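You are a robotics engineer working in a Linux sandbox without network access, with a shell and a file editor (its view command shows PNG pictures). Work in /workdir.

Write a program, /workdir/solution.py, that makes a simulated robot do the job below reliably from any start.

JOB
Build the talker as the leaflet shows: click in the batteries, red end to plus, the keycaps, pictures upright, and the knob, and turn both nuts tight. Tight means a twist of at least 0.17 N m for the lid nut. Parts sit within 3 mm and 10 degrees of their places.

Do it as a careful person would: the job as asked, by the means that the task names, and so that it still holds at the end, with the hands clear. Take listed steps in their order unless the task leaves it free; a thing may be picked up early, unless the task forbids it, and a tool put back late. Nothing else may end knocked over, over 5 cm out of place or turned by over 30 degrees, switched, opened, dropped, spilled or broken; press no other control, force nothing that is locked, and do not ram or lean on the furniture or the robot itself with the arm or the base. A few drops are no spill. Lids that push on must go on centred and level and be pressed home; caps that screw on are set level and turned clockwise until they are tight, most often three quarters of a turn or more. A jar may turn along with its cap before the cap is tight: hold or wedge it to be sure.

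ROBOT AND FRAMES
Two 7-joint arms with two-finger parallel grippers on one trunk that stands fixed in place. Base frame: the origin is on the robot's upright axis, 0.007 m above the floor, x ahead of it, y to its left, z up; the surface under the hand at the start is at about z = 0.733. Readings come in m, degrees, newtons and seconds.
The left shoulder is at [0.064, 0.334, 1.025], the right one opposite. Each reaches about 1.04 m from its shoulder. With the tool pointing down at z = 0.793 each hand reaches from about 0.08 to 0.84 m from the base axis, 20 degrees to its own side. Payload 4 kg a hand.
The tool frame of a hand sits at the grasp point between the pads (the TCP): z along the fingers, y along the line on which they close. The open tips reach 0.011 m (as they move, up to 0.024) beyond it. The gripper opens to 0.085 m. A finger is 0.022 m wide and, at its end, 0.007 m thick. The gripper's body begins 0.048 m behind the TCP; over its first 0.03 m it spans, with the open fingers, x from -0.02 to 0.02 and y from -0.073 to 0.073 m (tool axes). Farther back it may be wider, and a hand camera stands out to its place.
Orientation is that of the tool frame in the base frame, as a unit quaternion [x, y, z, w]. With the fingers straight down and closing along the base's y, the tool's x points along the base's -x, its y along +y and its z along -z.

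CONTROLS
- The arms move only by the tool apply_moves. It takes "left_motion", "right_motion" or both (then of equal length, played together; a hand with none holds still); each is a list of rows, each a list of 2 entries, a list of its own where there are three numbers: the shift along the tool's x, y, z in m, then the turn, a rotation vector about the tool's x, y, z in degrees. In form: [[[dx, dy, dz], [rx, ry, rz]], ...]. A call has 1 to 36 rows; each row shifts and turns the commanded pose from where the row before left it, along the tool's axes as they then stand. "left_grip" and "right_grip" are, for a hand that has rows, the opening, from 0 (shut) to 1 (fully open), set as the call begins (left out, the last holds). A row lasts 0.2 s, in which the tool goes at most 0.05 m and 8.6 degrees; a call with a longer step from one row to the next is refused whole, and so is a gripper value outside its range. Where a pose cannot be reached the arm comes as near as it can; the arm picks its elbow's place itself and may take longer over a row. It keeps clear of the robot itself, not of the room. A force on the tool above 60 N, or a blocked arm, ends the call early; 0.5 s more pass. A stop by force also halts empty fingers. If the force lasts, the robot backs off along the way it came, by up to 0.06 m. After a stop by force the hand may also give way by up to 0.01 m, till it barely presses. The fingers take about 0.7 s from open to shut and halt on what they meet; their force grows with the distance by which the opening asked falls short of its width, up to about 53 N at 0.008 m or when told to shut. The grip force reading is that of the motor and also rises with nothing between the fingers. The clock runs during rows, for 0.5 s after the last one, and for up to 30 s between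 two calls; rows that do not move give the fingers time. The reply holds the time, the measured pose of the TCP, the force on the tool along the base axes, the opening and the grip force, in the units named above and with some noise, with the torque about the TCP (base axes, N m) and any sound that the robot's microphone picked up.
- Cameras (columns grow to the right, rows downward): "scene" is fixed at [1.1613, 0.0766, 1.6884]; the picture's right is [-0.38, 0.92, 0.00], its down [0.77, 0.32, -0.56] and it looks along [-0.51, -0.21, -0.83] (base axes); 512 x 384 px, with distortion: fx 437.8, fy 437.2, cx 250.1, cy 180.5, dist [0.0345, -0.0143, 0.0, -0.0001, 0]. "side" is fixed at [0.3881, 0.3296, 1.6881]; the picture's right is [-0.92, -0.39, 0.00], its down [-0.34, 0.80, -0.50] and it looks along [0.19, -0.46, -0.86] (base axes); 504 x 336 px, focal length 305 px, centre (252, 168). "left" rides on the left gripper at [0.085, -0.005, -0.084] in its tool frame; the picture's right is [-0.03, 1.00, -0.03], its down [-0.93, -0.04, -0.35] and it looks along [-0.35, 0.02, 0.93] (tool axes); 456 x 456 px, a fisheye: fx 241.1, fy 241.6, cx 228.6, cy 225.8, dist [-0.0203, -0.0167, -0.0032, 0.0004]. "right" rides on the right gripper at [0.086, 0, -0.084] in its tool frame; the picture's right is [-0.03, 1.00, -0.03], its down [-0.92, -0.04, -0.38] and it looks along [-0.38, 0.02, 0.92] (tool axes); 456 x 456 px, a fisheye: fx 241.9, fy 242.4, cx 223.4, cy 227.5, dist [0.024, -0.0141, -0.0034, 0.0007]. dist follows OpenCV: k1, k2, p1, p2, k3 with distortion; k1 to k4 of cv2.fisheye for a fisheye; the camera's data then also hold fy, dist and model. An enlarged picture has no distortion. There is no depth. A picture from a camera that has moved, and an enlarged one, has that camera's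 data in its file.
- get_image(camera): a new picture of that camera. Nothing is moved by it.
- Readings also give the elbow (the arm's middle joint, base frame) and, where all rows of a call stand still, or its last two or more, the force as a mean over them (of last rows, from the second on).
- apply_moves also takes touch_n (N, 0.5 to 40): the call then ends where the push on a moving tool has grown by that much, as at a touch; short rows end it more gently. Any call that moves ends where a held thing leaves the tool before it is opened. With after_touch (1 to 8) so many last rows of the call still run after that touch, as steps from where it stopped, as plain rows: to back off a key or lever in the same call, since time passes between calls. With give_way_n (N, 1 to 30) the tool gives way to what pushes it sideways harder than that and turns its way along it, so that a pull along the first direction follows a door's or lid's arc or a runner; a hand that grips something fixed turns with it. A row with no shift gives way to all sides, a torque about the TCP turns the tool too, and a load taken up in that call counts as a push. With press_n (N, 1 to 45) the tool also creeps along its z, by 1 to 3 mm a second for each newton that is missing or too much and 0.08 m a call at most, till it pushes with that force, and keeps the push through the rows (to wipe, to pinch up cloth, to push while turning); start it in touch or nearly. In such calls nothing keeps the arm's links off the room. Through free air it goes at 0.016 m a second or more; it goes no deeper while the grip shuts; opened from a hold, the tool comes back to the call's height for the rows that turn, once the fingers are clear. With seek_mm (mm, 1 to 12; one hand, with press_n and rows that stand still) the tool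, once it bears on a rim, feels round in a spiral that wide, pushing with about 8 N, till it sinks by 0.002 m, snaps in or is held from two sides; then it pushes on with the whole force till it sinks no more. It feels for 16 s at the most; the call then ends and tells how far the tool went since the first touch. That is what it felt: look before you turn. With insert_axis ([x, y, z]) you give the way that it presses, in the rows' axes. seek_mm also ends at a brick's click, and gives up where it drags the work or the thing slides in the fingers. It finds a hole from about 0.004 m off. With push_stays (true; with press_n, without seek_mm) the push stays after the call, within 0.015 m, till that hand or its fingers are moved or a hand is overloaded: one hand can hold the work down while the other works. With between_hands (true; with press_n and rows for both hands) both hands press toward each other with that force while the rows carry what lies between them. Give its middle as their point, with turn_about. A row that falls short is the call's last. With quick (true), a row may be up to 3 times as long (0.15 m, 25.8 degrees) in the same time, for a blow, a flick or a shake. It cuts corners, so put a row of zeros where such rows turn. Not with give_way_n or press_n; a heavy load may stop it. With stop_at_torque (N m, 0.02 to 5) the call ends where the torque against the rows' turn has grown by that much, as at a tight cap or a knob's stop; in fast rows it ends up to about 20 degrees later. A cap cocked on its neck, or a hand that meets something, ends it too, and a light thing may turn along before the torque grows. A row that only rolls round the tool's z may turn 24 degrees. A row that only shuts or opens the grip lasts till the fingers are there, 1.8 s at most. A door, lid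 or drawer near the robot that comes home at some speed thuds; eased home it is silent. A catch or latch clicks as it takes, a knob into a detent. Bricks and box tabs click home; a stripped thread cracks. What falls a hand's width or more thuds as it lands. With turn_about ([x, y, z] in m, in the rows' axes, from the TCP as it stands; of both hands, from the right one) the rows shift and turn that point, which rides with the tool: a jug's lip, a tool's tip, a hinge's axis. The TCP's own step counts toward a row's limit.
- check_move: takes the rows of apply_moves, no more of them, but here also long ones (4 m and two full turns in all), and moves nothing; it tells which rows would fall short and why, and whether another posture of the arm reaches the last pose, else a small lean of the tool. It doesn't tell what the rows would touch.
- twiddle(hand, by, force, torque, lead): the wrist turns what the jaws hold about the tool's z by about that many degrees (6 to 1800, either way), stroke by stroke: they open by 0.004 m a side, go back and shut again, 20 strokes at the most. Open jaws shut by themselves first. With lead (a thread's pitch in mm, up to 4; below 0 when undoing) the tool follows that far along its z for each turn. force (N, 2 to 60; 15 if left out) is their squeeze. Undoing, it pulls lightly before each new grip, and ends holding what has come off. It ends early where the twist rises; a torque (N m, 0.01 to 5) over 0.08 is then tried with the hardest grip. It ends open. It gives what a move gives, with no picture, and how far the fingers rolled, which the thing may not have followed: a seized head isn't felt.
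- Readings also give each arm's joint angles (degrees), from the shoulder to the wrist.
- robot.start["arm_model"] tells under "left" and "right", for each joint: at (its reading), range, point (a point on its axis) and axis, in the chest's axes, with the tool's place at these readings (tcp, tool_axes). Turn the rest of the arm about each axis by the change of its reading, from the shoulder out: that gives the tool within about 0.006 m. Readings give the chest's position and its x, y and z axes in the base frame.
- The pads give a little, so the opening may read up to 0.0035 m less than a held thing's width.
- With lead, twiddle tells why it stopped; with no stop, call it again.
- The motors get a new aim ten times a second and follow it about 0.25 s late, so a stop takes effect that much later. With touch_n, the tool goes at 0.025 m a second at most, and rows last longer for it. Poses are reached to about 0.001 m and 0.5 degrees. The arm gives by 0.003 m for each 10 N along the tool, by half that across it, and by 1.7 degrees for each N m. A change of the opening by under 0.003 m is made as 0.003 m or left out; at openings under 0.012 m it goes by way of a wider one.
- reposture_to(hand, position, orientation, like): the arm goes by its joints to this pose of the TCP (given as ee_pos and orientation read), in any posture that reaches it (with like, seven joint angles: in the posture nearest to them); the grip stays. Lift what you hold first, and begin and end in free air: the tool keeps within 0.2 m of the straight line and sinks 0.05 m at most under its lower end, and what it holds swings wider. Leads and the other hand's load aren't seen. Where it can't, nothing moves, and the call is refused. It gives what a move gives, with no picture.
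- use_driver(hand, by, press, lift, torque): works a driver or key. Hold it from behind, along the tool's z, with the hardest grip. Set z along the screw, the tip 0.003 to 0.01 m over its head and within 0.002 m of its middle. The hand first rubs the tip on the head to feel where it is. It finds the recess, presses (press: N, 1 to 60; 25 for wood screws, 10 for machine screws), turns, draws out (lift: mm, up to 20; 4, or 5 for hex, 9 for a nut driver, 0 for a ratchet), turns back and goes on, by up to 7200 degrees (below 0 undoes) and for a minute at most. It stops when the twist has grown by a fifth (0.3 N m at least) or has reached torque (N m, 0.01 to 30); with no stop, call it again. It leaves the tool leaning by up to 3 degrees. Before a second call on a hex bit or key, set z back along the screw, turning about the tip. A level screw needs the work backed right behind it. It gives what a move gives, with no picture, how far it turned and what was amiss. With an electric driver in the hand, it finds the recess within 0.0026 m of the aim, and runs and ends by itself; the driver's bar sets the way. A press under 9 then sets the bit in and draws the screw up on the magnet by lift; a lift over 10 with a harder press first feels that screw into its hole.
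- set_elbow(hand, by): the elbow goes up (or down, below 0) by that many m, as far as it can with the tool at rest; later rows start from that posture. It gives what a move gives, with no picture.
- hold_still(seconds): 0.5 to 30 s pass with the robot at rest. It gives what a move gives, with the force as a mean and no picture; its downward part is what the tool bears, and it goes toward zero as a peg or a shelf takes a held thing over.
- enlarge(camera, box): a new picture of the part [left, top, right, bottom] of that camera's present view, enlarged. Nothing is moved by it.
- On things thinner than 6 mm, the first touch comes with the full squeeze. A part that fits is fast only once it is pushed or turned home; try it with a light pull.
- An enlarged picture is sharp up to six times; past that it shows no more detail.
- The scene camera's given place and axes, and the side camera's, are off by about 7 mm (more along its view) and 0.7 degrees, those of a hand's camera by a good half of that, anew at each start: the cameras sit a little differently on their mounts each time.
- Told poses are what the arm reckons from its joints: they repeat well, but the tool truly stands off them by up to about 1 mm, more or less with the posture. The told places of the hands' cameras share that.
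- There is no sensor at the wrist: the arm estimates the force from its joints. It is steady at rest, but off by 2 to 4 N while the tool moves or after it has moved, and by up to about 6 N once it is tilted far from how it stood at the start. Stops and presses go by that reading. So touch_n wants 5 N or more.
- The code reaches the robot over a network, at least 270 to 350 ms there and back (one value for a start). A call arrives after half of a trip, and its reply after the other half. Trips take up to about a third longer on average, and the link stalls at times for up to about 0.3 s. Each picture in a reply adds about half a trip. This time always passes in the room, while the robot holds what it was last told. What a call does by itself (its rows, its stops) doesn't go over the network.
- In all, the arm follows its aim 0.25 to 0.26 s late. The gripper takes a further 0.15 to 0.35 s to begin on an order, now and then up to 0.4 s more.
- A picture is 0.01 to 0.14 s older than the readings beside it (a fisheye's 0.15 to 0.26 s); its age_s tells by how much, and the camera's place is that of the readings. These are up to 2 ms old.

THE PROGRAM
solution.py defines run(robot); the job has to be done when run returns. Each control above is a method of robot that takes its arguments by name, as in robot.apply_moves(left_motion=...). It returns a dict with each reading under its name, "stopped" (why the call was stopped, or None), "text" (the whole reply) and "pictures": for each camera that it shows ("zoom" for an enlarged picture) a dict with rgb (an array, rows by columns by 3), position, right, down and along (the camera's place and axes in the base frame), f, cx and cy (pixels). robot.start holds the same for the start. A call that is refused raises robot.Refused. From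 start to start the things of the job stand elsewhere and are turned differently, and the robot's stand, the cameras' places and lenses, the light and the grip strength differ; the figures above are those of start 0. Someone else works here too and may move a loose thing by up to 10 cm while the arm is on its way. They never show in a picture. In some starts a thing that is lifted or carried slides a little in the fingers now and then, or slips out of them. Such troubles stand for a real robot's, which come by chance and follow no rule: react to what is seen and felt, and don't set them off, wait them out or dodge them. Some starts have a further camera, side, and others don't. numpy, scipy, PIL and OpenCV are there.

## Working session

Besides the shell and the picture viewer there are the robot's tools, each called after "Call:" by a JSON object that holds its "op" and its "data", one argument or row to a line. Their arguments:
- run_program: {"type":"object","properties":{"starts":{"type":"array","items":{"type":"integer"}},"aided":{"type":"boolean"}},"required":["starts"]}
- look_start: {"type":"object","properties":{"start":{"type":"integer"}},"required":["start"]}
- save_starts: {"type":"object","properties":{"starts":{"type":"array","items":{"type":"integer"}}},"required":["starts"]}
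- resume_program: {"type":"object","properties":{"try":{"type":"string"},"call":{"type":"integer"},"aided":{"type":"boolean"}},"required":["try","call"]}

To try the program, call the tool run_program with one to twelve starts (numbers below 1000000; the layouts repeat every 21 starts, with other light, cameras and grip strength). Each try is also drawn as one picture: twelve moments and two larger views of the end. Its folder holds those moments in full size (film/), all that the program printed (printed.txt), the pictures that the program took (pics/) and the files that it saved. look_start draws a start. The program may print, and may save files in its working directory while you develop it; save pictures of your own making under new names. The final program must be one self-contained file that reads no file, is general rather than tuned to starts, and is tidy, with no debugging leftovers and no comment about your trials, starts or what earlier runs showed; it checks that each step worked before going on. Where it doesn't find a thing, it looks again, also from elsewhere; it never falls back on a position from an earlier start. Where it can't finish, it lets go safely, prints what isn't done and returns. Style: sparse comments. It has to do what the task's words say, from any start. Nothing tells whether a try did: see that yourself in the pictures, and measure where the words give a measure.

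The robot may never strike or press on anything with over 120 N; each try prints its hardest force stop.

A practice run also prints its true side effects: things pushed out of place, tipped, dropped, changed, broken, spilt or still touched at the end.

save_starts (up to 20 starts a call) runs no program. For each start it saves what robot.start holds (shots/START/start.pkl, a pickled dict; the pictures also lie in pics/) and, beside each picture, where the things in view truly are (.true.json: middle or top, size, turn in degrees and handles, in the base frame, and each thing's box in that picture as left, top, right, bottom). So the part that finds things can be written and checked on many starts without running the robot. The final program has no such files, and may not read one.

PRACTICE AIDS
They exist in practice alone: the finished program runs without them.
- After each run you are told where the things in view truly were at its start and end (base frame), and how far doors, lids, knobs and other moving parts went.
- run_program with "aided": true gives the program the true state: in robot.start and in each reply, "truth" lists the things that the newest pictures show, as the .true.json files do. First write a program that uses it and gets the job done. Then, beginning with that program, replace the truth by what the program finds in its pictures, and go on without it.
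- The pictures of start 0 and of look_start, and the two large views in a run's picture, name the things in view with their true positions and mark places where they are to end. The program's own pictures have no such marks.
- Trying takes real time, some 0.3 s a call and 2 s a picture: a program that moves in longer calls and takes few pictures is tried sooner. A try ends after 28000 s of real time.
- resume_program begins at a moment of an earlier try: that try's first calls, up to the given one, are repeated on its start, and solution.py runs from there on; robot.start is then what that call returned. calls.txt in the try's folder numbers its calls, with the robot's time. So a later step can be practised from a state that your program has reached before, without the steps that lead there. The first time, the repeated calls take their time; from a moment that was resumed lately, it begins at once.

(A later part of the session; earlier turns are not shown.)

```bash
cd /workdir; SRC=/workdir/dev/src_v6 python3 build.py; cmp solution.py runs/088_start116/solution.py && echo same; cat src/10_geometry.py src/40_arm.py src/50_parts.py
```

```text
1749 lines
same
"""Builds the talker. Lengths are in mm, angles in degrees, poses are 4x4 matrices."""
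import contextlib
import copy
import functools
import itertools
from collections import namedtuple

import cv2
import numpy as np
from numpy.linalg import inv, norm
from scipy import ndimage
from scipy.spatial import ConvexHull, KDTree
from scipy.spatial.transform import Rotation


class Trouble(Exception):
    """A step did not work."""


# ---------------------------------------------------------------- geometry

UP = np.array([0.0, 0.0, 1.0])
FLIP = np.diag([1.0, -1.0, -1.0, 1.0])


def frame(place=(0, 0, 0), axes=None):
    pose = np.eye(4)
    pose[:3, 3] = place
    if axes is not None:
        pose[:3, :3] = axes
    return pose


def flat(x=0.0, y=0.0, z=0.0, yaw=0.0):
    c, s = np.cos(np.radians(yaw)), np.sin(np.radians(yaw))
    return np.array([[c, -s, 0, x], [s, c, 0, y], [0, 0, 1, z], [0, 0, 0, 1]])


def turned(x=0.0, y=0.0, z=0.0):
    return frame(axes=cv2.Rodrigues(np.radians([x, y, z]))[0])


def nudge(six):
    return frame(six[:3]) @ turned(*six[3:])


def six_of(pose):
    return np.r_[pose[:3, 3], Rotation.from_matrix(pose[:3, :3]).as_rotvec(degrees=True)]


def moved(pose, points):
    return np.asarray(points, float) @ pose[:3, :3].T + pose[:3, 3]


def raised(pose, height):
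    return flat(z=height) @ pose


def wrap(angle, period=360):
    return (angle + period / 2) % period - period / 2


def bearing(vector):
    return np.degrees(np.arctan2(vector[1], vector[0]))


def yaw_of(pose):
    return bearing(pose[:3, 0])


def tilt_of(pose):
    return np.degrees(np.arccos(np.clip(pose[2, 2], -1, 1)))


def levelled(pose, height):
    return flat(*pose[:2, 3], height, yaw_of(pose))


def apart(a, b):
    return norm(a[:2, 3] - b[:2, 3])


def unit(vectors):
    return vectors / (norm(vectors, axis=-1, keepdims=True) + 1e-12)


def block(x, y, width, depth, bottom, top):
    return np.array([[x - width / 2, y - depth / 2, bottom], [x + width / 2, y + depth / 2, top]])


def corners(box):
    return np.array(list(itertools.product(*box.T)))


def bounds_of(boxes):
    return np.array([np.min(boxes, (0, 1)), np.max(boxes, (0, 1))])


def grown(boxes, margin):
    return [box + np.outer((-1, 1), np.broadcast_to(margin, 3)) for box in boxes]


def lattice(low, high, gap):
    ticks = [np.linspace(a, b, int(np.ceil((b - a) / gap)) + 1) for a, b in zip(low, high)]
    return np.stack(np.meshgrid(*ticks), -1).reshape(-1, len(ticks))


def crossing(points, ray, box):
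    """Where rays from the points enter and leave a box, in lengths of the ray."""
    a, b = (box[:, None] - points) / (ray + 1e-9)
    return np.minimum(a, b).max(1), np.maximum(a, b).min(1)


def hidden(points, eye, boxes):
    """Tells for each point whether a box lies between it and the eye."""
    out = np.zeros(len(points), bool)
    for box in boxes:
        enter, leave = crossing(points, eye - points, box)
        out |= np.maximum(enter, 0.003) < np.minimum(leave, 1)
    return out


def overlap(pose, boxes, tops):
    """By how much boxes at that pose would have to rise to clear the tops of things."""
    local, depth = moved(inv(pose), tops), -np.inf
    enter, leave = crossing(local, -pose[2, :3], bounds_of(boxes))
    local = local[enter < leave]
    for box in boxes:
        enter, leave = crossing(local, -pose[2, :3], box)
        depth = leave[enter < leave].max(initial=depth)
    return depth


class Area:
    """The convex outline of points as seen from above, with a margin round it."""

    def __init__(self, points, margin=0.0):
        ring = [margin * flat(yaw=angle)[:2, 0] for angle in range(0, 360, 20)]
        self.sides = ConvexHull((points[:, None, :2] + ring).reshape(-1, 2)).equations

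    def depth(self, points):
        return -(points[..., :2] @ self.sides[:, :2].T + self.sides[:, 2]).max(-1)
# ---------------------------------------------------------------- the arms

UPPER_ARM, FOREARM, HAND = 420.8, 314.4, 309.5
OPEN = 85.0
STILL = [[0, 0, 0], [0, 0, 0]]
MOST_TWIST = 0.5  # N m; well above the twist asked for, as the reading is rough


def tool(place, spin, tilt=0.0):
    """Fingers down and camera toward spin, then the fingers tilted toward the camera's side."""
    return flat(*place, spin) @ FLIP @ turned(y=tilt)


def spin_and_lean(pose):
    lean = unit(np.cross(pose[:3, 2], UP)) * (180 - tilt_of(pose))
    spin = yaw_of(turned(*-lean) @ pose)
    return spin, moved(flat(yaw=-spin), lean)


def tip_depth(width):
    return np.sqrt(57.5 ** 2 - (width / 2 - 5.5) ** 2) - 33


def finger_boxes(width):
    half, tip = width / 2, tip_depth(width)
    boxes = [block(0, 0, 40, width + 62, -80, tip - 52)]
    for side in (-1, 1):
        boxes += [block(0, side * (half + 3.5), 22, 7, tip - 7, tip),
                  block(0, side * (half + 7), 22, 14, tip - 39, tip - 7),
                  block(0, side * (half + 16), 30, 32, tip - 52, tip - 37)]
    return boxes


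def hand_boxes(width):
    return [*finger_boxes(width), block(0, 0, 76, 90, -135, -78), block(72, 0, 86, 70, -140, -62),
            block(-50, 0, 30, 60, -135, -85), block(32, 0, 166, 100, -330, -135)]


def wrist_of(poses):
    return poses[..., :3, 3] - HAND * poses[..., :3, 2]


def rows_of(poses):
    changes = np.array([six_of(inv(a) @ b) for a, b in zip(poses, poses[1:])])
    return (changes.reshape(-1, 2, 3) / [[1000], [1]]).tolist()


def fisheye_spots(picture, camera, points):
    local = moved(inv(camera), points)
    off = np.hypot(local[..., 0], local[..., 1]) + 1e-9
    angle = np.arctan2(off, local[..., 2])
    bent = angle * np.polyval([*picture['dist'][::-1], 1], angle ** 2)
    return (local[..., :2] * (bent / off)[..., None] * (picture['f'], picture['fy'])
            + (picture['cx'], picture['cy']))


class Arm:
    def __init__(self, robot, side):
        self.robot, self.side = robot, side
        self.sign = 1 if side == 'right' else -1
        self.shoulder = 1000 * np.array(robot.start['chest position']) + (60, -330 * self.sign, 0)
        self.read(robot.start)
        self.aim = self.pose
        self.lens = robot.get_image(camera=side)['pictures'][side]
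        self.mount = inv(self.pose) @ camera_pose(self.lens)
        self.mount_error = np.eye(4)
        self.parked = tool((340, -270 * self.sign, 960), 0)
        self.load = self.held = None
        self.clicked, self.snags = False, []

    def read(self, reply):
        def reading(name):
            return np.array(reply[f'{self.side}_{name}'])

        self.pose = frame(1000 * reading('ee_pos'), Rotation.from_quat(reading('orientation')).as_matrix())
        self.width, self.joints = 1000 * float(reading('width')), reading('joint angles')
        return reply

    def heading(self, point):
        return bearing(point[:2] - self.shoulder[:2])

    def drawn_in(self, pose, distance):
        return flat(*distance * unit(self.shoulder[:2] - wrist_of(pose)[:2])) @ pose

    def posture(self, poses):
        """The joint angles in radians, as the right arm counts them, with the elbow straight up."""
        x, y, z = (wrist_of(poses) - self.shoulder).T
        cosine = (x * x + y * y + z * z - UPPER_ARM ** 2 - FOREARM ** 2) / (2 * UPPER_ARM * FOREARM)
        swing, elbow = np.arctan2(y, x), np.arccos(np.clip(cosine, -1, 1))
        lift = (np.arctan2(np.hypot(x, y), z)
                - np.arctan2(FOREARM * np.sin(elbow), UPPER_ARM + FOREARM * np.cos(elbow)))
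        hand = Rotation.from_euler('zy', -np.array([swing, lift + elbow]).T).as_matrix() @ poses[..., :3, :3]
        return np.array([swing, lift, 0 * x, elbow, -np.arctan2(hand[..., 1, 2], hand[..., 0, 2]),
                         np.arccos(hand[..., 2, 2]), np.arctan2(hand[..., 2, 1], hand[..., 2, 0])])

    def strain(self, poses, airspace, other):
        """How ill tool poses suit the arm: infinite out of reach; high where a joint leaves the airspace,
        near the other arm, where it was held up before, and where the wrist is about to flip over."""
        swing, lift, _, elbow, twist, bend, roll = self.posture(poses)
        wrist = wrist_of(poses)
        span = norm(wrist - self.shoulder, axis=-1)
        swing = swing - FOREARM * np.sin(elbow) * np.sin(roll / 3) / span
        joint = self.shoulder[:2] + (UPPER_ARM * np.sin(lift) * np.array([np.cos(swing), np.sin(swing)])).T
        outside = -np.minimum(airspace.depth(joint), airspace.depth(wrist))
        slack = np.degrees(np.arccos(poses[..., 2, 2].clip(-1)) - lift - elbow)
        twist, bend, roll = np.degrees(np.abs([twist, bend, roll]))
        gaps = norm(np.array([poses[:, :2, 3], wrist[:, :2]]) - other.parked[:2, 3], axis=2)
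        excess = np.array([2 * (roll - 130), 3 * (span - 695), 5 * (outside - 30), 8 * (12 - slack),
                           3 * (240 - gaps[0]), 4 * (210 - gaps[1]),
                           *(2 * (70 - norm(wrist - snag, axis=1)) for snag in self.snags)])
        reached = (330 < span) & (span < 722) & (twist < 75) & (12 < bend) & (bend < 112) & (roll < 160)
        return np.where(reached, roll / 8 + excess.clip(0).sum(0), np.inf)

    def joints_for(self, pose):
        return np.degrees(self.posture(pose)) * np.resize((self.sign, 1), 7)

    def is_twisted(self):
        """Tells whether the wrist has flipped over or the elbow has sunk to one side."""
        sunk = (self.joints[2] + self.joints[6] / 3) * np.sin(np.radians(self.joints[1]))
        return abs(self.joints[4] - self.joints_for(self.pose)[4]) > 90 or abs(sunk) > 30

    def reposture(self, pose):
        self.read(self.robot.reposture_to(
            hand=self.side, position=list(pose[:3, 3] / 1000), like=list(self.joints_for(pose)),
            orientation=list(Rotation.from_matrix(pose[:3, :3]).as_quat())))
        self.aim = self.pose

    def steps(self, start, end, speed):
        """Poses on the way: the wrist swings about the shoulder and rolls without passing its stop."""
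        def values(pose):
            spin, lean = spin_and_lean(pose)
            way = (wrist_of(pose) - self.shoulder)[:2]
            return [bearing(way), norm(way), bearing(way) + wrap(spin - bearing(way)), pose[2, 3], *lean]

        def pose_of(heading, radius, spin, height, *lean):
            wrist = self.shoulder + radius * flat(yaw=heading)[:3, 0]
            pose = flat(*wrist, spin) @ turned(*lean) @ FLIP @ flat(z=HAND)
            return raised(pose, height - pose[2, 3])

        way = abs(np.subtract(values(end), values(start)))
        for count in itertools.count(int(max(5 * norm(end[:3, 3] - start[:3, 3]) / speed, way[2] / 8.4)) + 2):
            poses = [pose_of(*step) for step in np.linspace(values(start), values(end), count)]
            if (norm(rows_of(poses), axis=2) < (0.049, 8.5)).all():
                return poses[1:]

    def play(self, rows, width=None, **options):
        options[f'{self.side}_motion'] = rows
        if width is not None:
            options[f'{self.side}_grip'] = float(np.clip(width / OPEN, 0, 1))
        reply = self.read(self.robot.apply_moves(**options))
        self.clicked |= any(word in str(reply.get('heard')) for word in ('snap', 'click'))
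        lag = six_of(inv(self.aim) @ self.pose)
        lost = reply['stopped'] or 'press_n' in options or norm(lag[:3]) > 3 or norm(lag[3:]) > 2
        self.aim = self.pose if lost else self.aim @ nudge(0.25 * lag)
        if self.load:
            part = self.load.part
            part.pose = self.pose @ self.held
            if self.width < 5 or 'left the tool' in str(reply['stopped']):
                raise Trouble(f'the {part.name} slipped out of the fingers')
        return reply

    def move(self, *targets, speed=240, rest=1, **options):
        poses = [self.aim]
        for target in targets:
            poses += self.steps(poses[-1], target, speed)
        poses += [poses[-1]] * rest
        for first in range(0, len(poses) - 1, 36):
            part = poses[first:first + 37]
            self.aim = part[-1]
            reply = self.play(rows_of(part), **options)
            if reply['stopped']:
                break
        return reply

    def go(self, *targets, **options):
        """A move through free air, which has to arrive."""
        stopped = self.move(*targets, **options)['stopped']
        if stopped or norm(self.pose[:3, 3] - targets[-1][:3, 3]) > 15:
            self.snags.append(wrist_of(targets[-1]))
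            raise Trouble(f'the {self.side} hand did not arrive: {stopped}')

    def lower(self, *targets):
        """Goes down gently; tells how far above the last target the hand came to rest."""
        self.move(*targets, touch_n=8, rest=0)
        return self.pose[2, 3] - targets[-1][2, 3]

    def downward(self):
        """The arm yields outward as it pushes down, so a push is aimed a little inward."""
        return unit(-4 * UP - flat(yaw=self.heading(self.pose[:3, 3]))[:3, 0])

    def press(self, force):
        self.move(frame(62 * self.downward()) @ self.aim, touch_n=force, rest=0)

    def bear_down(self, **options):
        self.play([STILL] * 6, press_n=10, insert_axis=list(-self.pose[2, :3]), **options)

    def grip(self, width):
        return self.play([STILL], width)

    def twiddle(self, angle, torque):
        """One stroke on a nut, which ends with open fingers; tells whether the twist rose to the torque."""
        reply = self.read(self.robot.twiddle(hand=self.side, by=angle, lead=1.0, torque=torque,
                                             force=15 if angle > 10 else 60))
        self.aim = self.pose
        return bool(reply['stopped'])

    def wrench(self, step, count):
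        """A stroke with a push that holds the work still; tells whether the nut stopped it.
        Slick pads get a nut further in brisk steps, with the fingertips on the lid."""
        height, push, guard = (-3, 15, {}) if step > 5 else (2.5, 22, {'stop_at_torque': MOST_TWIST})
        self.rise(height)
        self.grip(0)
        if self.width < 18:
            raise Trouble('the fingers missed the nut')
        before = self.pose
        self.play([STILL] * 7, press_n=push, insert_axis=list(self.downward() @ self.pose[:3, :3]))
        stopped = self.play([[[0, 0, 0], [0, 0, step]]] * count, **guard)['stopped']
        slid = self.pose[2, 3] < before[2, 3] - 2
        self.grip(self.width + 8)
        return stopped and not slid

    def rise(self, height=45):
        self.move(raised(self.aim, height), speed=120)

    def let_go(self, gap):
        self.load = None
        self.grip(self.width + 2 * gap)
        self.rise()

    def screens(self):
        return [(self.pose, finger_boxes(self.width))]

    def look(self, point, radius):
        """An enlarged picture of a ball in space."""
        camera = self.pose @ self.mount @ self.mount_error
        ray = unit(point - camera[:3, 3])
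        side = unit(np.cross(ray, camera[:3, 1]))
        rim = point + radius * np.array([side, -side, np.cross(ray, side), np.cross(side, ray)])
        spots = fisheye_spots(self.lens, camera, rim)
        size = self.lens['rgb'].shape[0]
        half = int(np.clip(np.ptp(spots, axis=0).max() / 2, size / 12, size / 3))
        left, top = np.clip(spots.mean(0), half + 20, size - half - 20).astype(int) - half
        picture = self.enlarge((left, top, left + 2 * half, top + 2 * half))
        return View(picture, self.mount_error, self.screens())

    def find(self, part, guess, slack, depth=0):
        view = self.look(part.shape.middle(guess), part.shape.radius + 16)
        if self.load and self.load.part is not part:
            view.screens.append((self.pose @ self.held, grown(self.load.part.shape.solids, 1)))
        share, pose = view.locate(part.shape, guess, 10, 10, slack)
        if depth:
            share, pose = max([(share, pose), *view.sweep(part.shape, pose, depth, slack)],
                              key=lambda fit: fit[0] - norm((fit[1] - guess)[:3, 3] * (0.04, 0.04, 0.02)))
        if share < CONFIRMED:
            raise Trouble(f'the {part.name} is not where it was expected')
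        part.colour = view.colour_of(part.shape, pose)
        return pose

    def find_load(self):
        self.held = inv(self.pose) @ self.find(self.load.part, self.pose @ self.held, LOOSE, depth=8)

    def enlarge(self, box):
        box = np.clip(box, 0, self.lens['rgb'].shape[0]).astype(int).tolist()
        return self.robot.enlarge(camera=self.side, box=box)['pictures']['zoom']

    def scan(self):
        """One wide, sharp picture, pasted together from enlarged ones at one exposure."""
        tile, focal, centre = 380, 760.0, np.array([760.0, 400 - 960 * self.mount[0, 2]])
        whole = self.robot.get_image(camera=self.side)['pictures'][self.side]
        rgb = np.zeros((3 * tile, 4 * tile, 3), np.uint8)
        for top, left in itertools.product(range(0, 3 * tile, tile), range(0, 4 * tile, tile)):
            rows, columns = np.mgrid[top:top + tile, left:left + tile]
            slopes = (np.dstack([columns, rows]) + 0.5 - centre) / focal
            spots = fisheye_spots(whole, np.eye(4), np.dstack([slopes, np.ones_like(rows)]))
            part = self.enlarge([*spots.min((0, 1)) - 2, *spots.max((0, 1)) + 3])
            sharp = sampled(part['rgb'], slopes * part['f'] + (part['cx'], part['cy']) - 0.5)
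            gain = np.median((sampled(whole['rgb'], spots - 0.5) + 1) / (sharp + 1), (0, 1))
            rgb[rows, columns] = np.clip(sharp * gain, 0, 255)
        return View(dict(whole, rgb=rgb, f=focal, cx=centre[0], cy=centre[1]),
                    self.mount_error, self.screens())

    def viewpoint(self, point, distance, spin, tilt):
        """The tool pose whose camera looks at the point from that distance."""
        pose = tool((0, 0, 0), spin, tilt)
        return frame(point - moved(pose @ self.mount, (0, 0, distance))) @ pose
# ---------------------------------------------------------------- the parts and how to hold them

TILTS = (0, 8, -8, 15, -15, 22, -22, 29, -29, 36, 43, 50)
ENDS, FACES, SIDES, AROUND = (0, 180), (90, 270), range(0, 360, 90), range(0, 360, 30)
SEAT_GAP, PICK_GAP = 2.5, 6.0
STROKE = 50  # the fingers can turn a nut this far without meeting a keycap
BOARD_SEAT, LID_SEAT = flat(0, BOARD_Y, 11.7), flat(z=12.4)

Grasp = namedtuple('Grasp', 'pose width spin tilt')


def grasps(tip, width, spins, spots=((0, 0),)):
    """Tool poses in the part's frame, with the fingers' lowest corners at the height tip."""
    found = []
    for spot, spin, tilt in itertools.product(spots, spins, TILTS):
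        heel = 11 * np.sin(np.radians(tilt))
        pose = flat(*spot, tip, spin) @ tool((heel, 0, abs(heel)), 0, tilt) @ flat(z=-tip_depth(width))
        found.append(Grasp(pose, width, spin, tilt))
    return found


def toppled_forms(shape):
    """The other ways in which a part can come to lie after a fall, each with its grasps."""
    if shape is NUT:
        holes = [circle(0, 0, 6.6, z, 20) for z in (0, 12)]
        return {Toppled(90, 6, holes, barrels=[(23.2, 0.2, 11.8)]): grasps(3, 24, ENDS) + grasps(6, 12, FACES)}
    if shape is KNOB:
        body = dict(pivot=8, barrels=[(25.1, 0.2, 16.5)])
        upturned = Toppled(180, edges=[circle(0, 0, 7, 0, 24, 1)], **body, goal=95, doubt=-0.14)
        return {upturned: grasps(3, 25.5, AROUND),
                Toppled(90, edges=[circle(0, 0, 7, 0, 36)], **body): grasps(3, 25.5, ENDS) + grasps(6, 17, FACES)}
    if shape is SPEAKER:
        body = dict(pivot=16, edges=[circle(0, 0, 33.85, 21, 48)], barrels=[(21.8, 0.5, 9), (37.6, 12, 20.5)])
        return {Toppled(180, **body, goal=90): grasps(12.5, 22, AROUND),
                Toppled(94, **body, doubt=0): grasps(10, 38, ENDS), Toppled(54, **body): grasps(8, 38, ENDS)}
    if shape in KEYCAPS.values():
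        underside = [oblong(0, 0, 41, 41, 0, 2, corner=2.5), oblong(0, 0, 7.8, 7.8, 0, 1)]
        body = dict(pivot=5, edges=CAP_EDGES[:2] + underside, boxes=CAP_SOLIDS)
        return {Toppled(180, **body, goal=103): grasps(3, 41, SIDES), Toppled(101, **body): grasps(9, 41, ENDS)}
    return {}


class Part:
    """Its seat is a pose in the case; higher than entry above that it touches nothing."""

    def __init__(self, name, shape, grasps=(), seat=None, entry=0, steepest=0, clicks=False):
        self.name, self.shape = name, shape
        self.forms = {shape: grasps, **toppled_forms(shape)}
        self.seat, self.entry, self.steepest, self.clicks = seat, entry, steepest, clicks
        self.pose = self.colour = self.seatable = None
        self.wound = self.searches = 0

    @property
    def grasps(self):
        return self.forms[self.shape]

    @property
    def toppled(self):
        return isinstance(self.shape, Toppled)

    @property
    def tops(self):
        return moved(self.pose, self.shape.tops)

    def goes_in_with(self, grasp, tops):
        return (abs(grasp.tilt) <= self.steepest and (self.shape is not NUT or grasp.spin % 180 == 0)
                and overlap(self.seat @ grasp.pose, hand_boxes(grasp.width + 2 * SEAT_GAP), tops) < 0)


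def names(parts):
    return ', '.join(part.name for part in parts)


def empty_case():
    return Part('case', CASE, grasps(7.5, 3.7, (0, 180), list(itertools.product((-50, 0, 50), (-88, 88))))
                + grasps(7.5, 3.7, (90, 270), list(itertools.product((-106, 106), (-55, 22)))))


def parts_in_order():
    cell = grasps(-4.6, 14.1, (0, 180)) + grasps(-5.4, 49.7, (90, 270))
    handle = grasps(28.5, 14, (0, 180), [(0, 28)]) + grasps(24, 76, (90, 270), [(0, 28)])
    parts = [
        *(Part('battery', CELL, cell, flat(*slot, 17.45), entry=14, steepest=15, clicks=True) for slot in SLOTS),
        Part('speaker', SPEAKER, grasps(10, 38, AROUND), flat(*RING, 5.9), entry=10, steepest=36),
        Part('board', BOARD, grasps(4, 15.6, SIDES, SWITCHES[1::3]), BOARD_SEAT, entry=11, steepest=29),
        *(Part(f'{name} keycap', KEYCAPS[name], grasps(3.5, 36, SIDES), BOARD_SEAT @ flat(*switch, 12.3),
               entry=9, steepest=15, clicks=True) for name, switch in zip(KEYS, SWITCHES)),
        Part('lid', LID, handle, LID_SEAT, entry=24, steepest=43),
        *(Part('nut', NUT, grasps(3, 24, AROUND), flat(*stud, 34, STROKE / 2), entry=10) for stud in STUDS),
        Part('knob', KNOB, grasps(4.5, 25.5, AROUND), flat(*SHAFT, 33), entry=13, steepest=22, clicks=True)]
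    tops = CASE.tops
    for part in parts:
        part.seatable = np.array([part.goes_in_with(grasp, tops) for grasp in part.grasps])
        tops = np.vstack([tops, moved(part.seat, part.shape.tops)])
    return parts
```

```bash
cd /workdir; cat src/80_job.py
```

```text
# ---------------------------------------------------------------- the job

HOVER = 45
CLICK_FORCE = 38
FREE_THREAD = 1400  # a nut runs about this far before it meets the lid
NUT_OPENING = 32
SNUG = 0.06  # N m
SLOW_STROKES = (2, 8), (2, 5), (2, 5)  # degrees a row, rows
BRISK_STROKES = (10, 1), (18, 1), (16, 3), (16, 3), (23, 2)
MEASURED_STROKES = (8, 0.27), (8, 0.23), (8, 0.2)  # degrees, N m

Load = namedtuple('Load', 'part grasp')


def in_turn(choices, count):
    return choices[count % len(choices)]


class Builder(Planner):
    def __init__(self, robot):
        super().__init__(robot)
        self.troubles = Trouble, robot.Refused
        self.handled = None

    def take(self, arm, part, grasp):
        self.handled = part
        self.travel(arm, raised(part.pose @ grasp.pose, HOVER), grasp.width + 2 * PICK_GAP)
        fallen = part.toppled or self.is_perched(part)
        if not fallen:
            self.sight(arm, part)
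        hand = part.pose @ grasp.pose
        if arm.lower(raised(hand, HOVER - 8), hand) > (6 if fallen else 3):
            raise Trouble(f'the fingers met something above the {part.name}')
        arm.grip(0)
        if not max(grasp.width - 4, 1) < arm.width < grasp.width + (8 if fallen else 3):
            raise Trouble(f'the fingers missed the {part.name}')
        arm.held = inv(arm.pose) @ part.pose

    def lift(self, arm, part, grasp):
        self.take(arm, part, grasp)
        arm.load, part.wound = Load(part, grasp), 0
        arm.go(raised(arm.pose, 20), rest=0)

    def aim(self, arm, goal):
        """The tool pose that brings the held part to the goal."""
        shape, pose = arm.load.part.shape, arm.pose @ arm.held
        if shape.round:
            goal = flat(*goal[:3, 3], yaw_of(pose))
        if tilt_of(pose) < (1 if shape.big else 5):
            pose = levelled(pose, pose[2, 3])
        return goal @ inv(pose) @ arm.pose

    def set_down(self, arm, place, grasp, margin=None):
        part, leeway = arm.load.part, 14
        self.travel(arm, raised(place @ grasp.pose, 25), margin=margin)
        with contextlib.suppress(Trouble):
            arm.find_load()
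            leeway = 7
        hand = self.aim(arm, place)
        if arm.lower(raised(hand, 18), raised(hand, -0.5)) > leeway:
            self.clutter = np.vstack([self.clutter, moved(place, part.shape.tops)])
            raise Trouble(f'something lies where the {part.name} was to be set down')
        part.pose = place
        arm.let_go(PICK_GAP)

    def shift(self, part, case_pose, lane=None, margin=None):
        picks = self.holds(part, part.pose)
        place, holds = self.stopover(part, picks, case_pose, lane)
        arm, first, last = self.choose(part, picks, holds)
        self.lift(arm, part, first)
        self.set_down(arm, place, last, margin)

    def slide_case(self, part):
        case = self.case
        place, lane, blockers = self.best_lane(part)
        for other in blockers:
            self.shift(other, place, lane)
        arm, grasp, _ = self.choose(case, self.holds(case, case.pose), self.holds(case, place))
        self.take(arm, case, grasp)
        arm.move(place @ inv(arm.held), speed=50, touch_n=15)
        case.pose = self.on_table(case, arm.pose @ arm.held)
        arm.let_go(PICK_GAP)
        self.sight(arm, case)

    def seat_of(self, part):
        return self.case.pose @ part.seat

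    def seat(self, arm, grasp):
        part = arm.load.part
        for _ in range(3):
            self.travel(arm, raised(self.seat_of(part) @ grasp.pose, part.entry + 22))
            arm.find_load()
            if part.shape is not LID:
                self.sight(arm, self.case)
            hand = self.aim(arm, self.seat_of(part))
            arm.clicked = False
            arm.lower(raised(hand, part.entry + 18), raised(hand, -2))
            for options in ({}, {'seek_mm': 3}):
                if part.shape is not CELL and arm.pose[2, 3] > hand[2, 3] + 3.3 and not arm.clicked:
                    arm.bear_down(**options)
            if arm.clicked or arm.pose[2, 3] < hand[2, 3] + (8 if part.shape is CELL else 4):
                return
            arm.rise(25)
        raise Trouble(f'the {part.name} does not go into its place')

    def click_in(self, arm, part):
        """Presses the held part home; where the fingers slide on it, pushes on its middle instead."""
        axes, arm.load = arm.pose[:3, :3], None
        if not arm.clicked:
            arm.press(CLICK_FORCE)
        arm.let_go(SEAT_GAP)
        heel = np.clip(120 * axes[2, 0], -10, 10)
        for x, y in ((0, 0), (3, 0), (-3, 0), (0, 2), (0, -2)):
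            if not arm.clicked:
                self.sight(arm, self.case)
                top = moved(self.seat_of(part), (0, 0, part.shape.bounds[1, 2]))
                hand = frame(top, axes) @ flat(heel + x, y, -tip_depth(0))
                arm.grip(0)
                arm.lower(raised(hand, 15), hand)
                arm.press(CLICK_FORCE + 2)
                arm.rise()
        if not arm.clicked:
            raise Trouble(f'the {part.name} does not click')
        self.count_in(part, part.seat)

    def straddle(self, arm, part, grasp):
        """Brings the open fingers down round a nut that sits on its stud."""
        self.travel(arm, raised(self.seat_of(part) @ grasp.pose, 35), NUT_OPENING, margin=12)
        self.sight(arm, self.case)
        hand = self.seat_of(part) @ grasp.pose
        if arm.lower(raised(hand, 25), raised(hand, -1.5)) > 5:
            raise Trouble('the fingers met something above the nut')

    def follow_case(self, arm, part):
        """Finds the case after a stroke on a nut; tells whether it has turned along."""
        before = self.case.pose
        for angle in range(0, STROKE + 1, 10):
            with contextlib.suppress(Trouble):
                pose = arm.find(self.case, before @ part.seat @ flat(yaw=-angle) @ inv(part.seat), LYING)
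                if abs(six_of(inv(before) @ pose)).max() > 2:
                    self.case.pose = self.on_table(self.case, pose)
                return yaw_of(inv(pose) @ before) > 4
        raise Trouble('the case has moved')

    def run_down(self, arm, part, grasp):
        for _ in range(60):
            stroke = 10 if part.wound >= FREE_THREAD else STROKE
            stopped = arm.twiddle(stroke, SNUG)
            part.wound += stroke
            firm = self.follow_case(arm, part) or stopped
            arm.go(raised(self.seat_of(part) @ grasp.pose, -1.5), width=NUT_OPENING, rest=0)
            if firm:
                return
        raise Trouble('a nut does not meet the lid')

    def tighten(self, arm, part, grasp):
        def turn(action, strokes):
            for stroke in strokes:
                self.straddle(arm, part, grasp)
                stopped = action(*stroke)
                arm.rise()
                if self.follow_case(arm, part):
                    return 'dragged'
                if stopped:
                    return 'stopped'
            return None

        arm.load = None
        self.run_down(arm, part, grasp)
        if (turn(arm.wrench, SLOW_STROKES) or turn(arm.twiddle, MEASURED_STROKES) == 'stopped'
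                or turn(arm.wrench, BRISK_STROKES)):
            return
        if not turn(arm.twiddle, [(8, SNUG)]):
            raise Trouble('a nut is still loose')
        print('A nut is as tight as the pads get it; they slip before its twist can be measured.')

    def inspect(self, arm, part):
        """Looks whether the part sits right, if need be from several sides."""
        whole = Part('talker', self.case.shape.joined(part.shape, part.seat))
        arm.grip(OPEN)
        for eye in itertools.chain([arm], self.tour(self.seat_of(part)[:3, 3], 240, 4)):
            with contextlib.suppress(Trouble):
                case = eye.find(whole, self.case.pose, LYING)
                pose = inv(case) @ eye.find(part, case @ part.seat, *((LOOSE, 8) if part.shape.big else (SEATED,)))
                off = six_of(inv(part.seat) @ pose)
                if (max(norm(off[:3]), case[2, 3] - self.height) < (2.8 if part.shape.big else 2.2)
                        and norm(off[3:5 if part.shape.round else 6]) < 1.5):
                    self.case.pose = self.on_table(self.case, case)
                    self.count_in(part, levelled(pose, part.seat[2, 3]) if part.shape.big else part.seat)
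                    return
        raise Trouble(f'the {part.name} does not sit right')

    def count_in(self, part, pose):
        """From here on the part is a piece of the case."""
        self.loose.remove(part)
        self.fitted.append(part)
        grips = self.case.grasps
        if part.shape is LID:
            grips = [grasp._replace(pose=pose @ grasp.pose) for grasp in part.grasps]
        self.case.shape = self.case.shape.joined(part.shape, pose)
        self.case.forms = {self.case.shape: grips}
        if part.shape is BOARD:
            for other in self.loose[:len(KEYS)]:
                other.seat = pose @ inv(BOARD_SEAT) @ other.seat

    def is_on_stud(self, part):
        return part.shape is NUT and apart(part.pose, self.seat_of(part)) < 3.5

    def advance(self, part):
        """Does the next thing that it takes to get the part into its place."""
        picks, seats = self.holds(part, part.pose), self.seat_holds(part, self.case.pose)
        arm, first, last = self.choose(part, seats if self.is_on_stud(part) else picks, seats)
        if self.is_on_stud(part):
            self.straddle(arm, part, last)
            self.fasten(arm, part, last)
        elif least(seats) > DETOUR:
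            self.slide_case(part)
        elif least(picks + kept(part, seats)) >= least(picks) + least(seats) + DETOUR:
            self.shift(part, self.case.pose)
        else:
            if part.shape is LID:  # once in the hand, it hides the case
                self.travel(arm, raised(self.seat_of(part) @ last.pose, HOVER), OPEN)
                self.sight(arm, self.case)
            self.lift(arm, part, first)
            self.seat(arm, last)
            self.fasten(arm, part, last)

    def fasten(self, arm, part, grasp):
        if part.clicks:
            self.click_in(arm, part)
            return
        if part.shape is NUT:
            self.tighten(arm, part, grasp)
        else:
            arm.let_go(SEAT_GAP)
        self.inspect(arm, part)

    def share_out(self):
        """Of two like parts, gives each seat the one that is easier to bring there."""
        twins = self.loose[:2]
        if len(twins) == 2 and twins[0].shape is twins[1].shape and not self.is_perched(twins[0]):
            picks = [self.holds(part, part.pose) for part in twins]
            seats = [kept(part, self.seat_holds(part, self.case.pose)) for part in twins]
            costs = least(np.array(picks)[:, None] + seats).clip(0, 2 * AWKWARD)
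            if costs[::-1].trace() < costs.trace():
                twins[0].pose, twins[1].pose = twins[1].pose, twins[0].pose

    def fit_next(self):
        part = self.loose[0]
        for _ in range(5):
            self.share_out()
            self.advance(part)
            if part in self.fitted:
                return
        raise Trouble(f'there is no way to bring the {part.name} to its place')

    def clear_hands(self):
        for arm in self.arms:
            load, arm.load = arm.load, None
            if load:
                arm.grip(0)
            if load and arm.width > 5:
                arm.load = load
                arm.rise(25)
                picks = self.only(arm, *load)
                place, holds = self.stopover(load.part, picks, self.case.pose)
                self.set_down(arm, place, self.choose(load.part, picks, holds)[2], margin=30)
            elif arm.pose[2, 3] < self.height + 130:
                arm.let_go(SEAT_GAP)

    def examine(self, part):
        """Looks from several sides for a part near its last place, however it may lie."""
        guess, big, tops = self.on_table(part, part.pose), part.shape.big, self.obstacles(part)
        point = guess[:3, 3] + 25 * UP
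        views = [arm.look(point, part.shape.radius + 90) for arm in self.tour(point, 340 if big else 260, 3)]
        taken = [other.shape.middle(other.pose if other in self.loose else self.seat_of(other))
                 for other in self.loose + self.fitted if other is not part and not (big or other.shape.big)]
        fits, taken = [(CONFIRMED + 0.05, None, None)], np.reshape(taken, (-1, 3))

        def weigh(finder, *clues):
            for shape in part.forms if len(views) > 1 else ():
                for share, pose in finder(views, shape, guess, taken, *clues):
                    below = tops[norm(tops[:, :2] - pose[:2, 3], axis=1) < shape.radius + 3, 2]
                    hovers = pose[2, 3] - shape.rest > below.max(initial=self.height) + 5
                    if gap_to(taken, shape.middle(pose)) > 9:
                        fits.append((share - shape.doubt - 0.15 * hovers - tilt_of(pose) / 400, shape, pose))

        weigh(fits_of_fallen)
        if best_of(fits)[0] < FOUND and len(part.forms) > 1 and part.colour is not None:
            weigh(fits_by_colour, part.colour)
        _, shape, pose = best_of(fits)
        if shape:
            part.shape, part.pose, part.searches = shape, pose, 0
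            if not self.is_perched(part):
                part.pose = self.on_table(part, shape.laid_flat(pose))
        return bool(shape)

    def tip(self, part, goal):
        """Takes a toppled part with the hand tilted one way and sets it down tilted the other way."""
        arm, grasp, hand = self.righting(part, goal)
        self.lift(arm, part, grasp)
        self.travel(arm, hand)
        clearance = moved(hand @ arm.held, part.shape.edges[:, :3])[:, 2].min() - self.height
        arm.lower(raised(hand, -clearance - 1))
        arm.let_go(12)

    def stand_up(self, part):
        self.handled = part
        for extra in (0, 0, 6, 6, -6, -6, 0, 0):
            if not self.examine(part):
                break
            if not part.toppled:
                return
            self.tip(part, part.shape.goal + extra)
        raise Trouble(f'the {part.name} has toppled over')

    def recover(self):
        """Empties the hands, finds everything anew, and stands what has fallen on the bare table."""
        self.clear_hands()
        part, things = self.handled, [self.case, *self.loose]
        found = part in self.loose and self.examine(part)
        if part in self.loose and not found:
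            part.shape = in_turn(list(part.forms), part.searches)
            part.searches += 1
        missing = self.survey([other for other in things if not (found and other is part)])
        if part in missing and part in self.loose:  # it may lie on one of the big things
            part.pose = in_turn([other.pose for other in things if other.shape.big], part.searches - 1)
        if part in missing or self.loose[0] in missing:
            self.handled = part if part in missing else self.loose[0]
            raise Trouble(f'not to be seen: {names(missing)}')
        for other in self.loose:
            if other.toppled:
                self.stand_up(other)
        if found and self.is_perched(part) and not self.is_on_stud(part):
            self.shift(part, self.case.pose, margin=30)

    def persist(self, step, remedy=None):
        for attempt in range(10):
            try:
                if attempt and remedy:
                    remedy()
                step()
                return
            except self.troubles as trouble:
                print(f'Trying again: {trouble}')
        raise Trouble('ten tries did not do it')

    def build(self):
        self.persist(self.calibrate)
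        self.persist(self.take_stock)
        while self.loose:
            self.persist(self.fit_next, self.recover)


def run(robot):
    builder = Builder(robot)
    try:
        builder.build()
        print('The talker is built.')
    except Trouble as trouble:
        print(f'Giving up: {trouble}. Not fitted: {names(builder.loose)}.')
        with contextlib.suppress(*builder.troubles):
            builder.clear_hands()
    for arm in builder.arms:
        with contextlib.suppress(*builder.troubles):
            builder.park(arm)
```

```bash
cd /workdir; cat src/60_bench.py src/70_plan.py
```

```text
# ---------------------------------------------------------------- what lies where

STATIONS = [((510, -300, 1170), (510, 210, 1170)), ((460, -470, 1120), (440, 60, 1120)),
            ((620, -170, 1090), (620, 260, 1090))]


def arch(values):
    """The lowest profile that rises once and falls once, a step ahead of the values."""
    values = ndimage.maximum_filter1d(np.maximum(values, 0.0), 3)
    return np.minimum(np.maximum.accumulate(values), np.maximum.accumulate(values[::-1])[::-1])


class Bench:
    """Keeps track of the things on the table and moves the hands clear of them."""

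    def __init__(self, robot):
        self.arms = [Arm(robot, 'right'), Arm(robot, 'left')]
        self.case, self.loose, self.fitted = empty_case(), parts_in_order(), []
        self.height = 740.0
        self.clutter = np.zeros((0, 3))
        self.ground = self.airspace = self.first_yaw = None

    def obstacles(self, *but):
        return np.vstack([self.clutter] + [part.tops for part in (self.case, *self.loose)
                                           if part.pose is not None and part not in but])

    def travel(self, arm, target, width=None, margin=None):
        for other in self.arms:
            if other is not arm and apart(other.pose, other.parked) > 20:
                self.park(other)
        if arm.is_twisted() and not arm.load:
            self.park(arm)
        arm.go(*self.route(arm, target, width or 0, margin or (12 if arm.load else 30)), width=width)

    def park(self, arm):
        arm.move(*self.route(arm, arm.parked, 0, 40), rest=0)
        if arm.is_twisted() or abs(arm.joints[2]) > 30:
            arm.reposture(arm.parked)

    def route(self, arm, target, width, margin):
        """A way over low things, drawn toward the shoulder where it meets tall ones."""
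        tops = self.obstacles(arm.load and arm.load.part)
        bodies = [(np.eye(4), grown(hand_boxes(max(arm.width, width)), 5))]
        if arm.load:
            bodies.append((arm.held, grown(arm.load.part.shape.solids, (8, 8, 0))))

        def lift(pose):
            return max(overlap(pose @ offset, boxes, tops) for offset, boxes in bodies) + margin

        def pull(pose):
            return next((by for by in range(0, 200, 20) if lift(arm.drawn_in(pose, by)) < 80), 0)

        steps = [arm.pose, *arm.steps(arm.pose, target, 100 if arm.load else 170)]
        pulls = arch([pull(pose) for pose in steps])
        if pulls.any():
            steps = [arm.pose, *map(arm.drawn_in, steps, pulls), target]
        return [*map(raised, steps, arch([min(lift(pose), 80) for pose in steps])), target]

    def calibrate(self):
        """Looks at the case from several sides to learn how the cameras sit and how high the table is."""
        for arm, station in zip(self.arms, STATIONS[0]):
            arm.reposture(tool(station, 0, 22))
        views = [arm.look(np.array([700, 0.5 * arm.pose[1, 3], self.height]), 400) for arm in self.arms]
        for stations in STATIONS:
            share, self.case.pose = best_of(fit for view in views
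                                            for fit in view.sweep(CASE, view.hunt(CASE, self.height)[1], 24))
            if share > CONFIRMED:
                break
            views = self.scans(stations)
        else:
            raise Trouble('the case is not to be seen')
        self.height = np.mean([self.calibrate_arm(arm) for arm in self.arms[::-1]])

    def calibrate_arm(self, arm):
        for _ in range(3):
            sightings = []
            for turn, tilt, distance in ((0, 15, 380), (60, 42, 300), (75, 8, 280), (-70, 8, 280)):
                middle = self.case.pose[:3, 3]
                pose = arm.viewpoint(middle, distance, arm.heading(middle) + arm.sign * turn, tilt)
                while norm(wrist_of(pose) - arm.shoulder) > 690:
                    pose = arm.drawn_in(pose, 10)
                self.travel(arm, pose, OPEN)
                view = arm.look(middle, 165)
                _, pose = view.locate(CASE, self.case.pose, 105, 12)
                share, pose = best_of(view.sweep(CASE, pose, 4 if sightings else 24))
                if share > CONFIRMED:
                    sightings.append((view, pose))
                    self.case.pose = levelled(pose, pose[2, 3])
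            if len(sightings) == 4:
                mount_error, pose, discord = fit_mount(sightings, CASE)
                if discord < 2:
                    arm.mount_error, self.case.pose = mount_error, pose
                    return pose[2, 3]
        raise Trouble(f'the {arm.side} camera gives no steady view of the case')

    def scans(self, stations):
        views = []
        for arm, station in zip(self.arms, stations):
            self.travel(arm, tool(station, 0, 22), 0)
            views.append(arm.scan())
        return views

    def take_stock(self):
        views = self.scans(STATIONS[0])
        missing = self.survey([self.case, *self.loose], views)
        if missing:
            raise Trouble(f'not to be seen: {names(missing)}')
        outline = np.vstack([moved(part.pose, part.shape.footprint) for part in (self.case, *self.loose)])
        self.ground, self.first_yaw = Area(outline), yaw_of(self.case.pose)
        self.airspace = Area(np.vstack([outline, *(arm.shoulder for arm in self.arms)]))
        self.map_clutter(views)

    def survey(self, missing, views=None):
        """Looks all over the table for these parts; gives those that are not to be seen."""
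        for stations in STATIONS:
            if missing:
                missing, views = self.identify(missing, views or self.scans(stations)), None
        return missing

    def on_table(self, part, pose):
        return levelled(pose, self.height + part.shape.rest)

    def is_perched(self, part):
        return part.pose[2, 3] > self.height + part.shape.rest + 2.5

    def identify(self, wanted, views):
        """Finds parts, first where they lay, then anywhere; gives those that are still missing."""
        def screen(part):
            for view in views:
                view.screens.append((part.pose, grown([part.shape.bounds], 4)))

        def spotted(part, find):
            fits = []
            for view in views:
                share, pose = find(view)
                if share > FOUND:
                    fits.append((share - apart(pose, view.pose) / 1500, pose))
                    if fits[-1][0] > 0.6:
                        break
            if fits:
                part.pose = self.on_table(part, best_of(fits)[1])
                screen(part)
            return bool(fits)

        for part in (self.case, *self.loose):
            if part not in wanted:
                screen(part)
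        wanted = [part for part in sorted(wanted, key=lambda part: not part.shape.big) if part.pose is None
                  or not spotted(part, lambda view: view.locate(part.shape, self.on_table(part, part.pose), 8, 8))]
        return [part for part in wanted
                if not spotted(part, lambda view: view.hunt(part.shape, self.height + part.shape.rest))]

    def map_clutter(self, views):
        """Takes sharp edges that belong to no part for other things, and long ones at the back for tall."""
        x, y = np.mgrid[340:1100:2, -850:850:2]
        places = np.dstack([x, y, np.full(x.shape, self.height)])
        edges, blank = np.zeros((2, *x.shape), bool)
        for view in views:
            patch, clear = view.flatten(places, view.image)
            sharp = norm(cv2.GaussianBlur(patch, (0, 0), 0.7) - cv2.GaussianBlur(patch, (0, 0), 1.6), axis=2) > 5
            edges |= clear & sharp
            blank |= ndimage.binary_erosion(clear & ~sharp, iterations=2)
        for part in (self.case, *self.loose):
            outline = Area(moved(part.pose, part.shape.footprint), 26 if part.shape.big else 10)
            edges[edges] = outline.depth(places[edges]) < 0
        labels, _ = ndimage.label(ndimage.binary_dilation(edges, iterations=2))
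        lengths = np.array([0] + [2 * norm(labels[box].shape) for box in ndimage.find_objects(labels)])
        length = lengths[labels] * edges
        behind = np.maximum.accumulate((length > 320) & ~blank & (x > 780)).cumsum(0)
        heights = ndimage.maximum_filter(np.where(behind, 25 + 4.5 * behind, 12 * (length > 45)), 3)
        tops = (places + heights[..., None] * UP)[::3, ::3][heights[::3, ::3] > 0]
        self.clutter = tops[self.ground.depth(tops) > -150]

    def sight(self, arm, part):
        """Takes a close look at a part on the table."""
        pose = arm.find(part, part.pose, LYING)
        yaw = yaw_of(part.pose if part.shape.round else pose)
        part.pose = flat(*pose[:2, 3], self.height + part.shape.rest, yaw)
# ---------------------------------------------------------------- choosing hands, grasps and places
# Holds are tables of costs, with a row for each arm and a column for each grasp of a part.

EASY, DETOUR, AWKWARD = 90, 150, 200


def kept(part, holds):
    """The cheapest of the holds that each hold can turn into without letting go."""
    if not part.shape.round:
        return holds
    by_spin = holds.reshape(*holds.shape[:-1], -1, len(TILTS))
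    return np.tile(by_spin.min(-2), by_spin.shape[-2])


def least(holds):
    return holds.min((-2, -1))


class Planner(Bench):
    def strains(self, hands):
        return np.stack([arm.strain(hands.reshape(-1, 4, 4), self.airspace, other).reshape(hands.shape[:-2])
                         for arm, other in itertools.permutations(self.arms)], -2)

    def efforts(self, part, poses):
        hands = raised(poses[..., None, :, :] @ np.array([grasp.pose for grasp in part.grasps]), 35)
        return self.strains(hands) + [abs(grasp.tilt) + 40 * (grasp.width > 45) for grasp in part.grasps]

    def tour(self, point, distance, count):
        """Points a camera at a point from one side after another; gives the arm each time."""
        hands = np.array([self.arms[0].viewpoint(point - (short, 0, 0), distance, spin, tilt) for short in (0, 110)
                          for spin in range(0, 360, 20) for tilt in (0, 10, 22, 34, 44)])
        cameras, tops = hands @ self.arms[0].mount, self.obstacles()
        ways = unit(point - cameras[:, :3, 3])
        costs = (self.strains(hands) + 150 * norm(ways - cameras[:, :3, 2], axis=1)
                 + [10 * max(overlap(hand, hand_boxes(OPEN), tops) + 30, 0) for hand in hands])
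        for _ in range(count):
            side, index = np.unravel_index(costs.argmin(), costs.shape)
            if costs[side, index] < AWKWARD:
                self.travel(self.arms[side], hands[index], OPEN)
                yield self.arms[side]
                costs += 700 * (0.6 - norm(ways - ways[index], axis=1)).clip(0)
                costs[side] -= 20

    def holds(self, part, pose, *ignored, allowed=True):
        costs = np.where(allowed, self.efforts(part, pose), np.inf)
        tops = self.obstacles(part, *ignored)
        tops = tops[norm(tops[:, :2] - pose[:2, 3], axis=1) < part.shape.radius + 180]
        for index in np.flatnonzero(costs.min(0) < np.inf):
            grasp = part.grasps[index]
            boxes = hand_boxes(grasp.width + 2 * PICK_GAP) + finger_boxes(grasp.width)
            depth = overlap(pose @ grasp.pose, grown(boxes, (2, 2, 0)), tops)
            if part is self.case:
                depth = max(depth, overlap(grasp.pose, hand_boxes(grasp.width + 2 * PICK_GAP), part.shape.tops))
            if depth > 0:
                costs[:, index] += AWKWARD + 10 * depth
        return costs

    def seat_holds(self, part, case_pose):
        return self.holds(part, case_pose @ part.seat, self.case, allowed=part.seatable)

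    def choose(self, part, starts, ends):
        """The arm that is to move the part, and its grasps at the start and at the end."""
        side, first = np.unravel_index((starts + kept(part, ends)).argmin(), starts.shape)
        arm, grasp = self.arms[side], part.grasps[first]
        last = (kept(part, self.only(arm, part, grasp)) + ends)[side].argmin()
        return arm, grasp, part.grasps[last]

    def only(self, arm, part, grasp):
        return np.where(np.outer([other is arm for other in self.arms],
                                 [other is grasp for other in part.grasps]), 0, np.inf)

    def free_places(self, part, lane):
        shape = part.shape
        crowd = KDTree(self.obstacles(part)[:, :2])
        cover = lattice(*shape.bounds * (1, 1, 0), 20) * (0.8 if shape.round else 1)
        spots = lattice((380, -800, 0), (900, 800, 0), 20)
        spots = spots[self.ground.depth(spots) > shape.size[1] / 2 - 40]
        for turn in [0] if shape.round else range(0, 360, 30):
            pose = flat(0, 0, self.height + shape.rest, yaw_of(self.case.pose) + turn)
            points = spots[:, None] + moved(pose, cover)
            room = crowd.query(points[..., :2], distance_upper_bound=40)[0].min(1)
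            if lane:
                room = np.minimum(room, 8 - lane.depth(points).max(1))
            free = (room > (15 if shape.big else 26)) & (self.ground.depth(points).min(1) > -40)
            yield from (frame(spot) @ pose for spot in spots[free])

    def stopover(self, part, picks, case_pose, lane=None):
        """Where to set a part down so that it is then easy to take to its seat, and the holds there."""
        picks, seats = kept(part, picks), kept(part, self.seat_holds(part, case_pose))

        def cost(holds, places):
            way = sum(norm(places[..., :2, 3] - end[:2, 3], axis=-1) for end in (part.pose, case_pose))
            onward = np.minimum(least(holds + seats), 2 * (AWKWARD + least(holds)))
            return least(picks + holds) + onward + way / 10

        places = np.array(list(self.free_places(part, lane)))
        hopes = [hope for first in range(0, len(places), 400) for batch in [places[first:first + 400]]
                 for hope in cost(self.efforts(part, batch), batch)]
        best, lowest = None, np.inf
        for index in np.argsort(hopes)[:80]:
            if hopes[index] + 20 < lowest:
                holds = self.holds(part, places[index])
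                if cost(holds, places[index]) < lowest:
                    best, lowest = (places[index], holds), cost(holds, places[index])
        if best is None:
            raise Trouble(f'there is no room to set the {part.name} down')
        return best

    def righting(self, part, goal):
        """The arm, the grasp and the tool pose over a bare spot that tip a toppled part back to that angle.
        Where no grasp for that is free, the part is only brought there."""
        spots = np.unique([place[:3, 3] + 55 * UP for place in self.free_places(part, None)], axis=0).reshape(-1, 3)
        tops = self.obstacles(part)
        room = np.minimum(KDTree(tops[:, :2]).query(spots[:, :2])[0], self.ground.depth(spots) + 20)
        crowding = norm(spots - part.pose[:3, 3], axis=1) / 10 - 3 * room.clip(max=80)
        crowding += self.strains(np.array([tool(spot, 0) for spot in spots]).reshape(-1, 4, 4)).min(0)
        leans = [tool((0, 0, 0), spin, tilt) for spin in range(0, 360, 30) for tilt in (-40, -30, 40, 50, 60)]
        hands = np.array([frame(spot) @ leans @ flat(z=-20) for spot in spots]).reshape(-1, 4, 4)
        axes = np.array([(inv(grasp.pose) @ part.shape.turn)[:3, 2] for grasp in part.grasps])
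        tilts = np.degrees(np.arccos((axes @ hands[:, 2, :3].T).clip(-1, 1)))
        holds = self.holds(part, part.pose)[..., None]
        costs = np.where(holds > AWKWARD, 4 * holds, holds) + 8 * abs(tilts - goal)
        totals = costs.min(1) + self.strains(hands) + crowding.repeat(len(leans))
        for choice in np.argsort(totals, axis=None)[:np.count_nonzero(totals < np.inf)]:
            side, index = np.unravel_index(choice, totals.shape)
            if overlap(hands[index], hand_boxes(OPEN), tops) < -50:
                return self.arms[side], part.grasps[costs[side, :, index].argmin()], hands[index]
        raise Trouble(f'there is no way to stand the {part.name} up')

    def lanes(self):
        """Places that the case can slide to, each with its lane and the parts that lie in that."""
        start = self.case.pose
        for x, y, turn in itertools.product(range(-220, 61, 20), range(-210, 211, 30), range(-24, 25, 12)):
            place = flat(start[0, 3] + x, start[1, 3] + y, self.height, self.first_yaw + turn)
            if self.ground.depth(moved(place, CASE.footprint)).min() > -40:
                lane = Area(np.vstack([moved(start, 0.98 * CASE.footprint), moved(place, 1.1 * CASE.footprint)]))
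                if (lane.depth(self.clutter) < 0).all():
                    yield place, lane, [part for part in self.loose if lane.depth(part.tops).max() > 0]

    def best_lane(self, part):
        """The slide that brings the part's seat within reach and leaves the least work for later."""
        lanes = list(self.lanes())
        places = np.array([place for place, _, _ in lanes]).reshape(-1, 4, 4)
        costs = np.array([norm(six_of(inv(self.case.pose) @ place) * (1, 1, 0, 0, 0, 4)) / 150
                          + sum(5 if other.shape.big else 1.5 for other in blockers)
                          for place, _, blockers in lanes])
        for other in self.loose:
            picks = self.holds(other, other.pose)
            seats = np.where(other.seatable, self.efforts(other, places @ other.seat), np.inf)
            indirect = least(kept(other, picks) + seats) >= least(picks) + least(seats) + DETOUR
            costs += np.where(least(seats) < EASY, indirect + least(seats) / 400, np.inf if other is part else 1.7)
        grips = self.holds(self.case, self.case.pose)
        for index in np.argsort(costs)[:np.count_nonzero(costs < np.inf)]:
            place, _, blockers = lanes[index]
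            if least(grips + self.holds(self.case, place, *blockers)) < least(grips) + DETOUR:
                return lanes[index]
        raise Trouble(f'the place of the {part.name} cannot be brought within reach')
```

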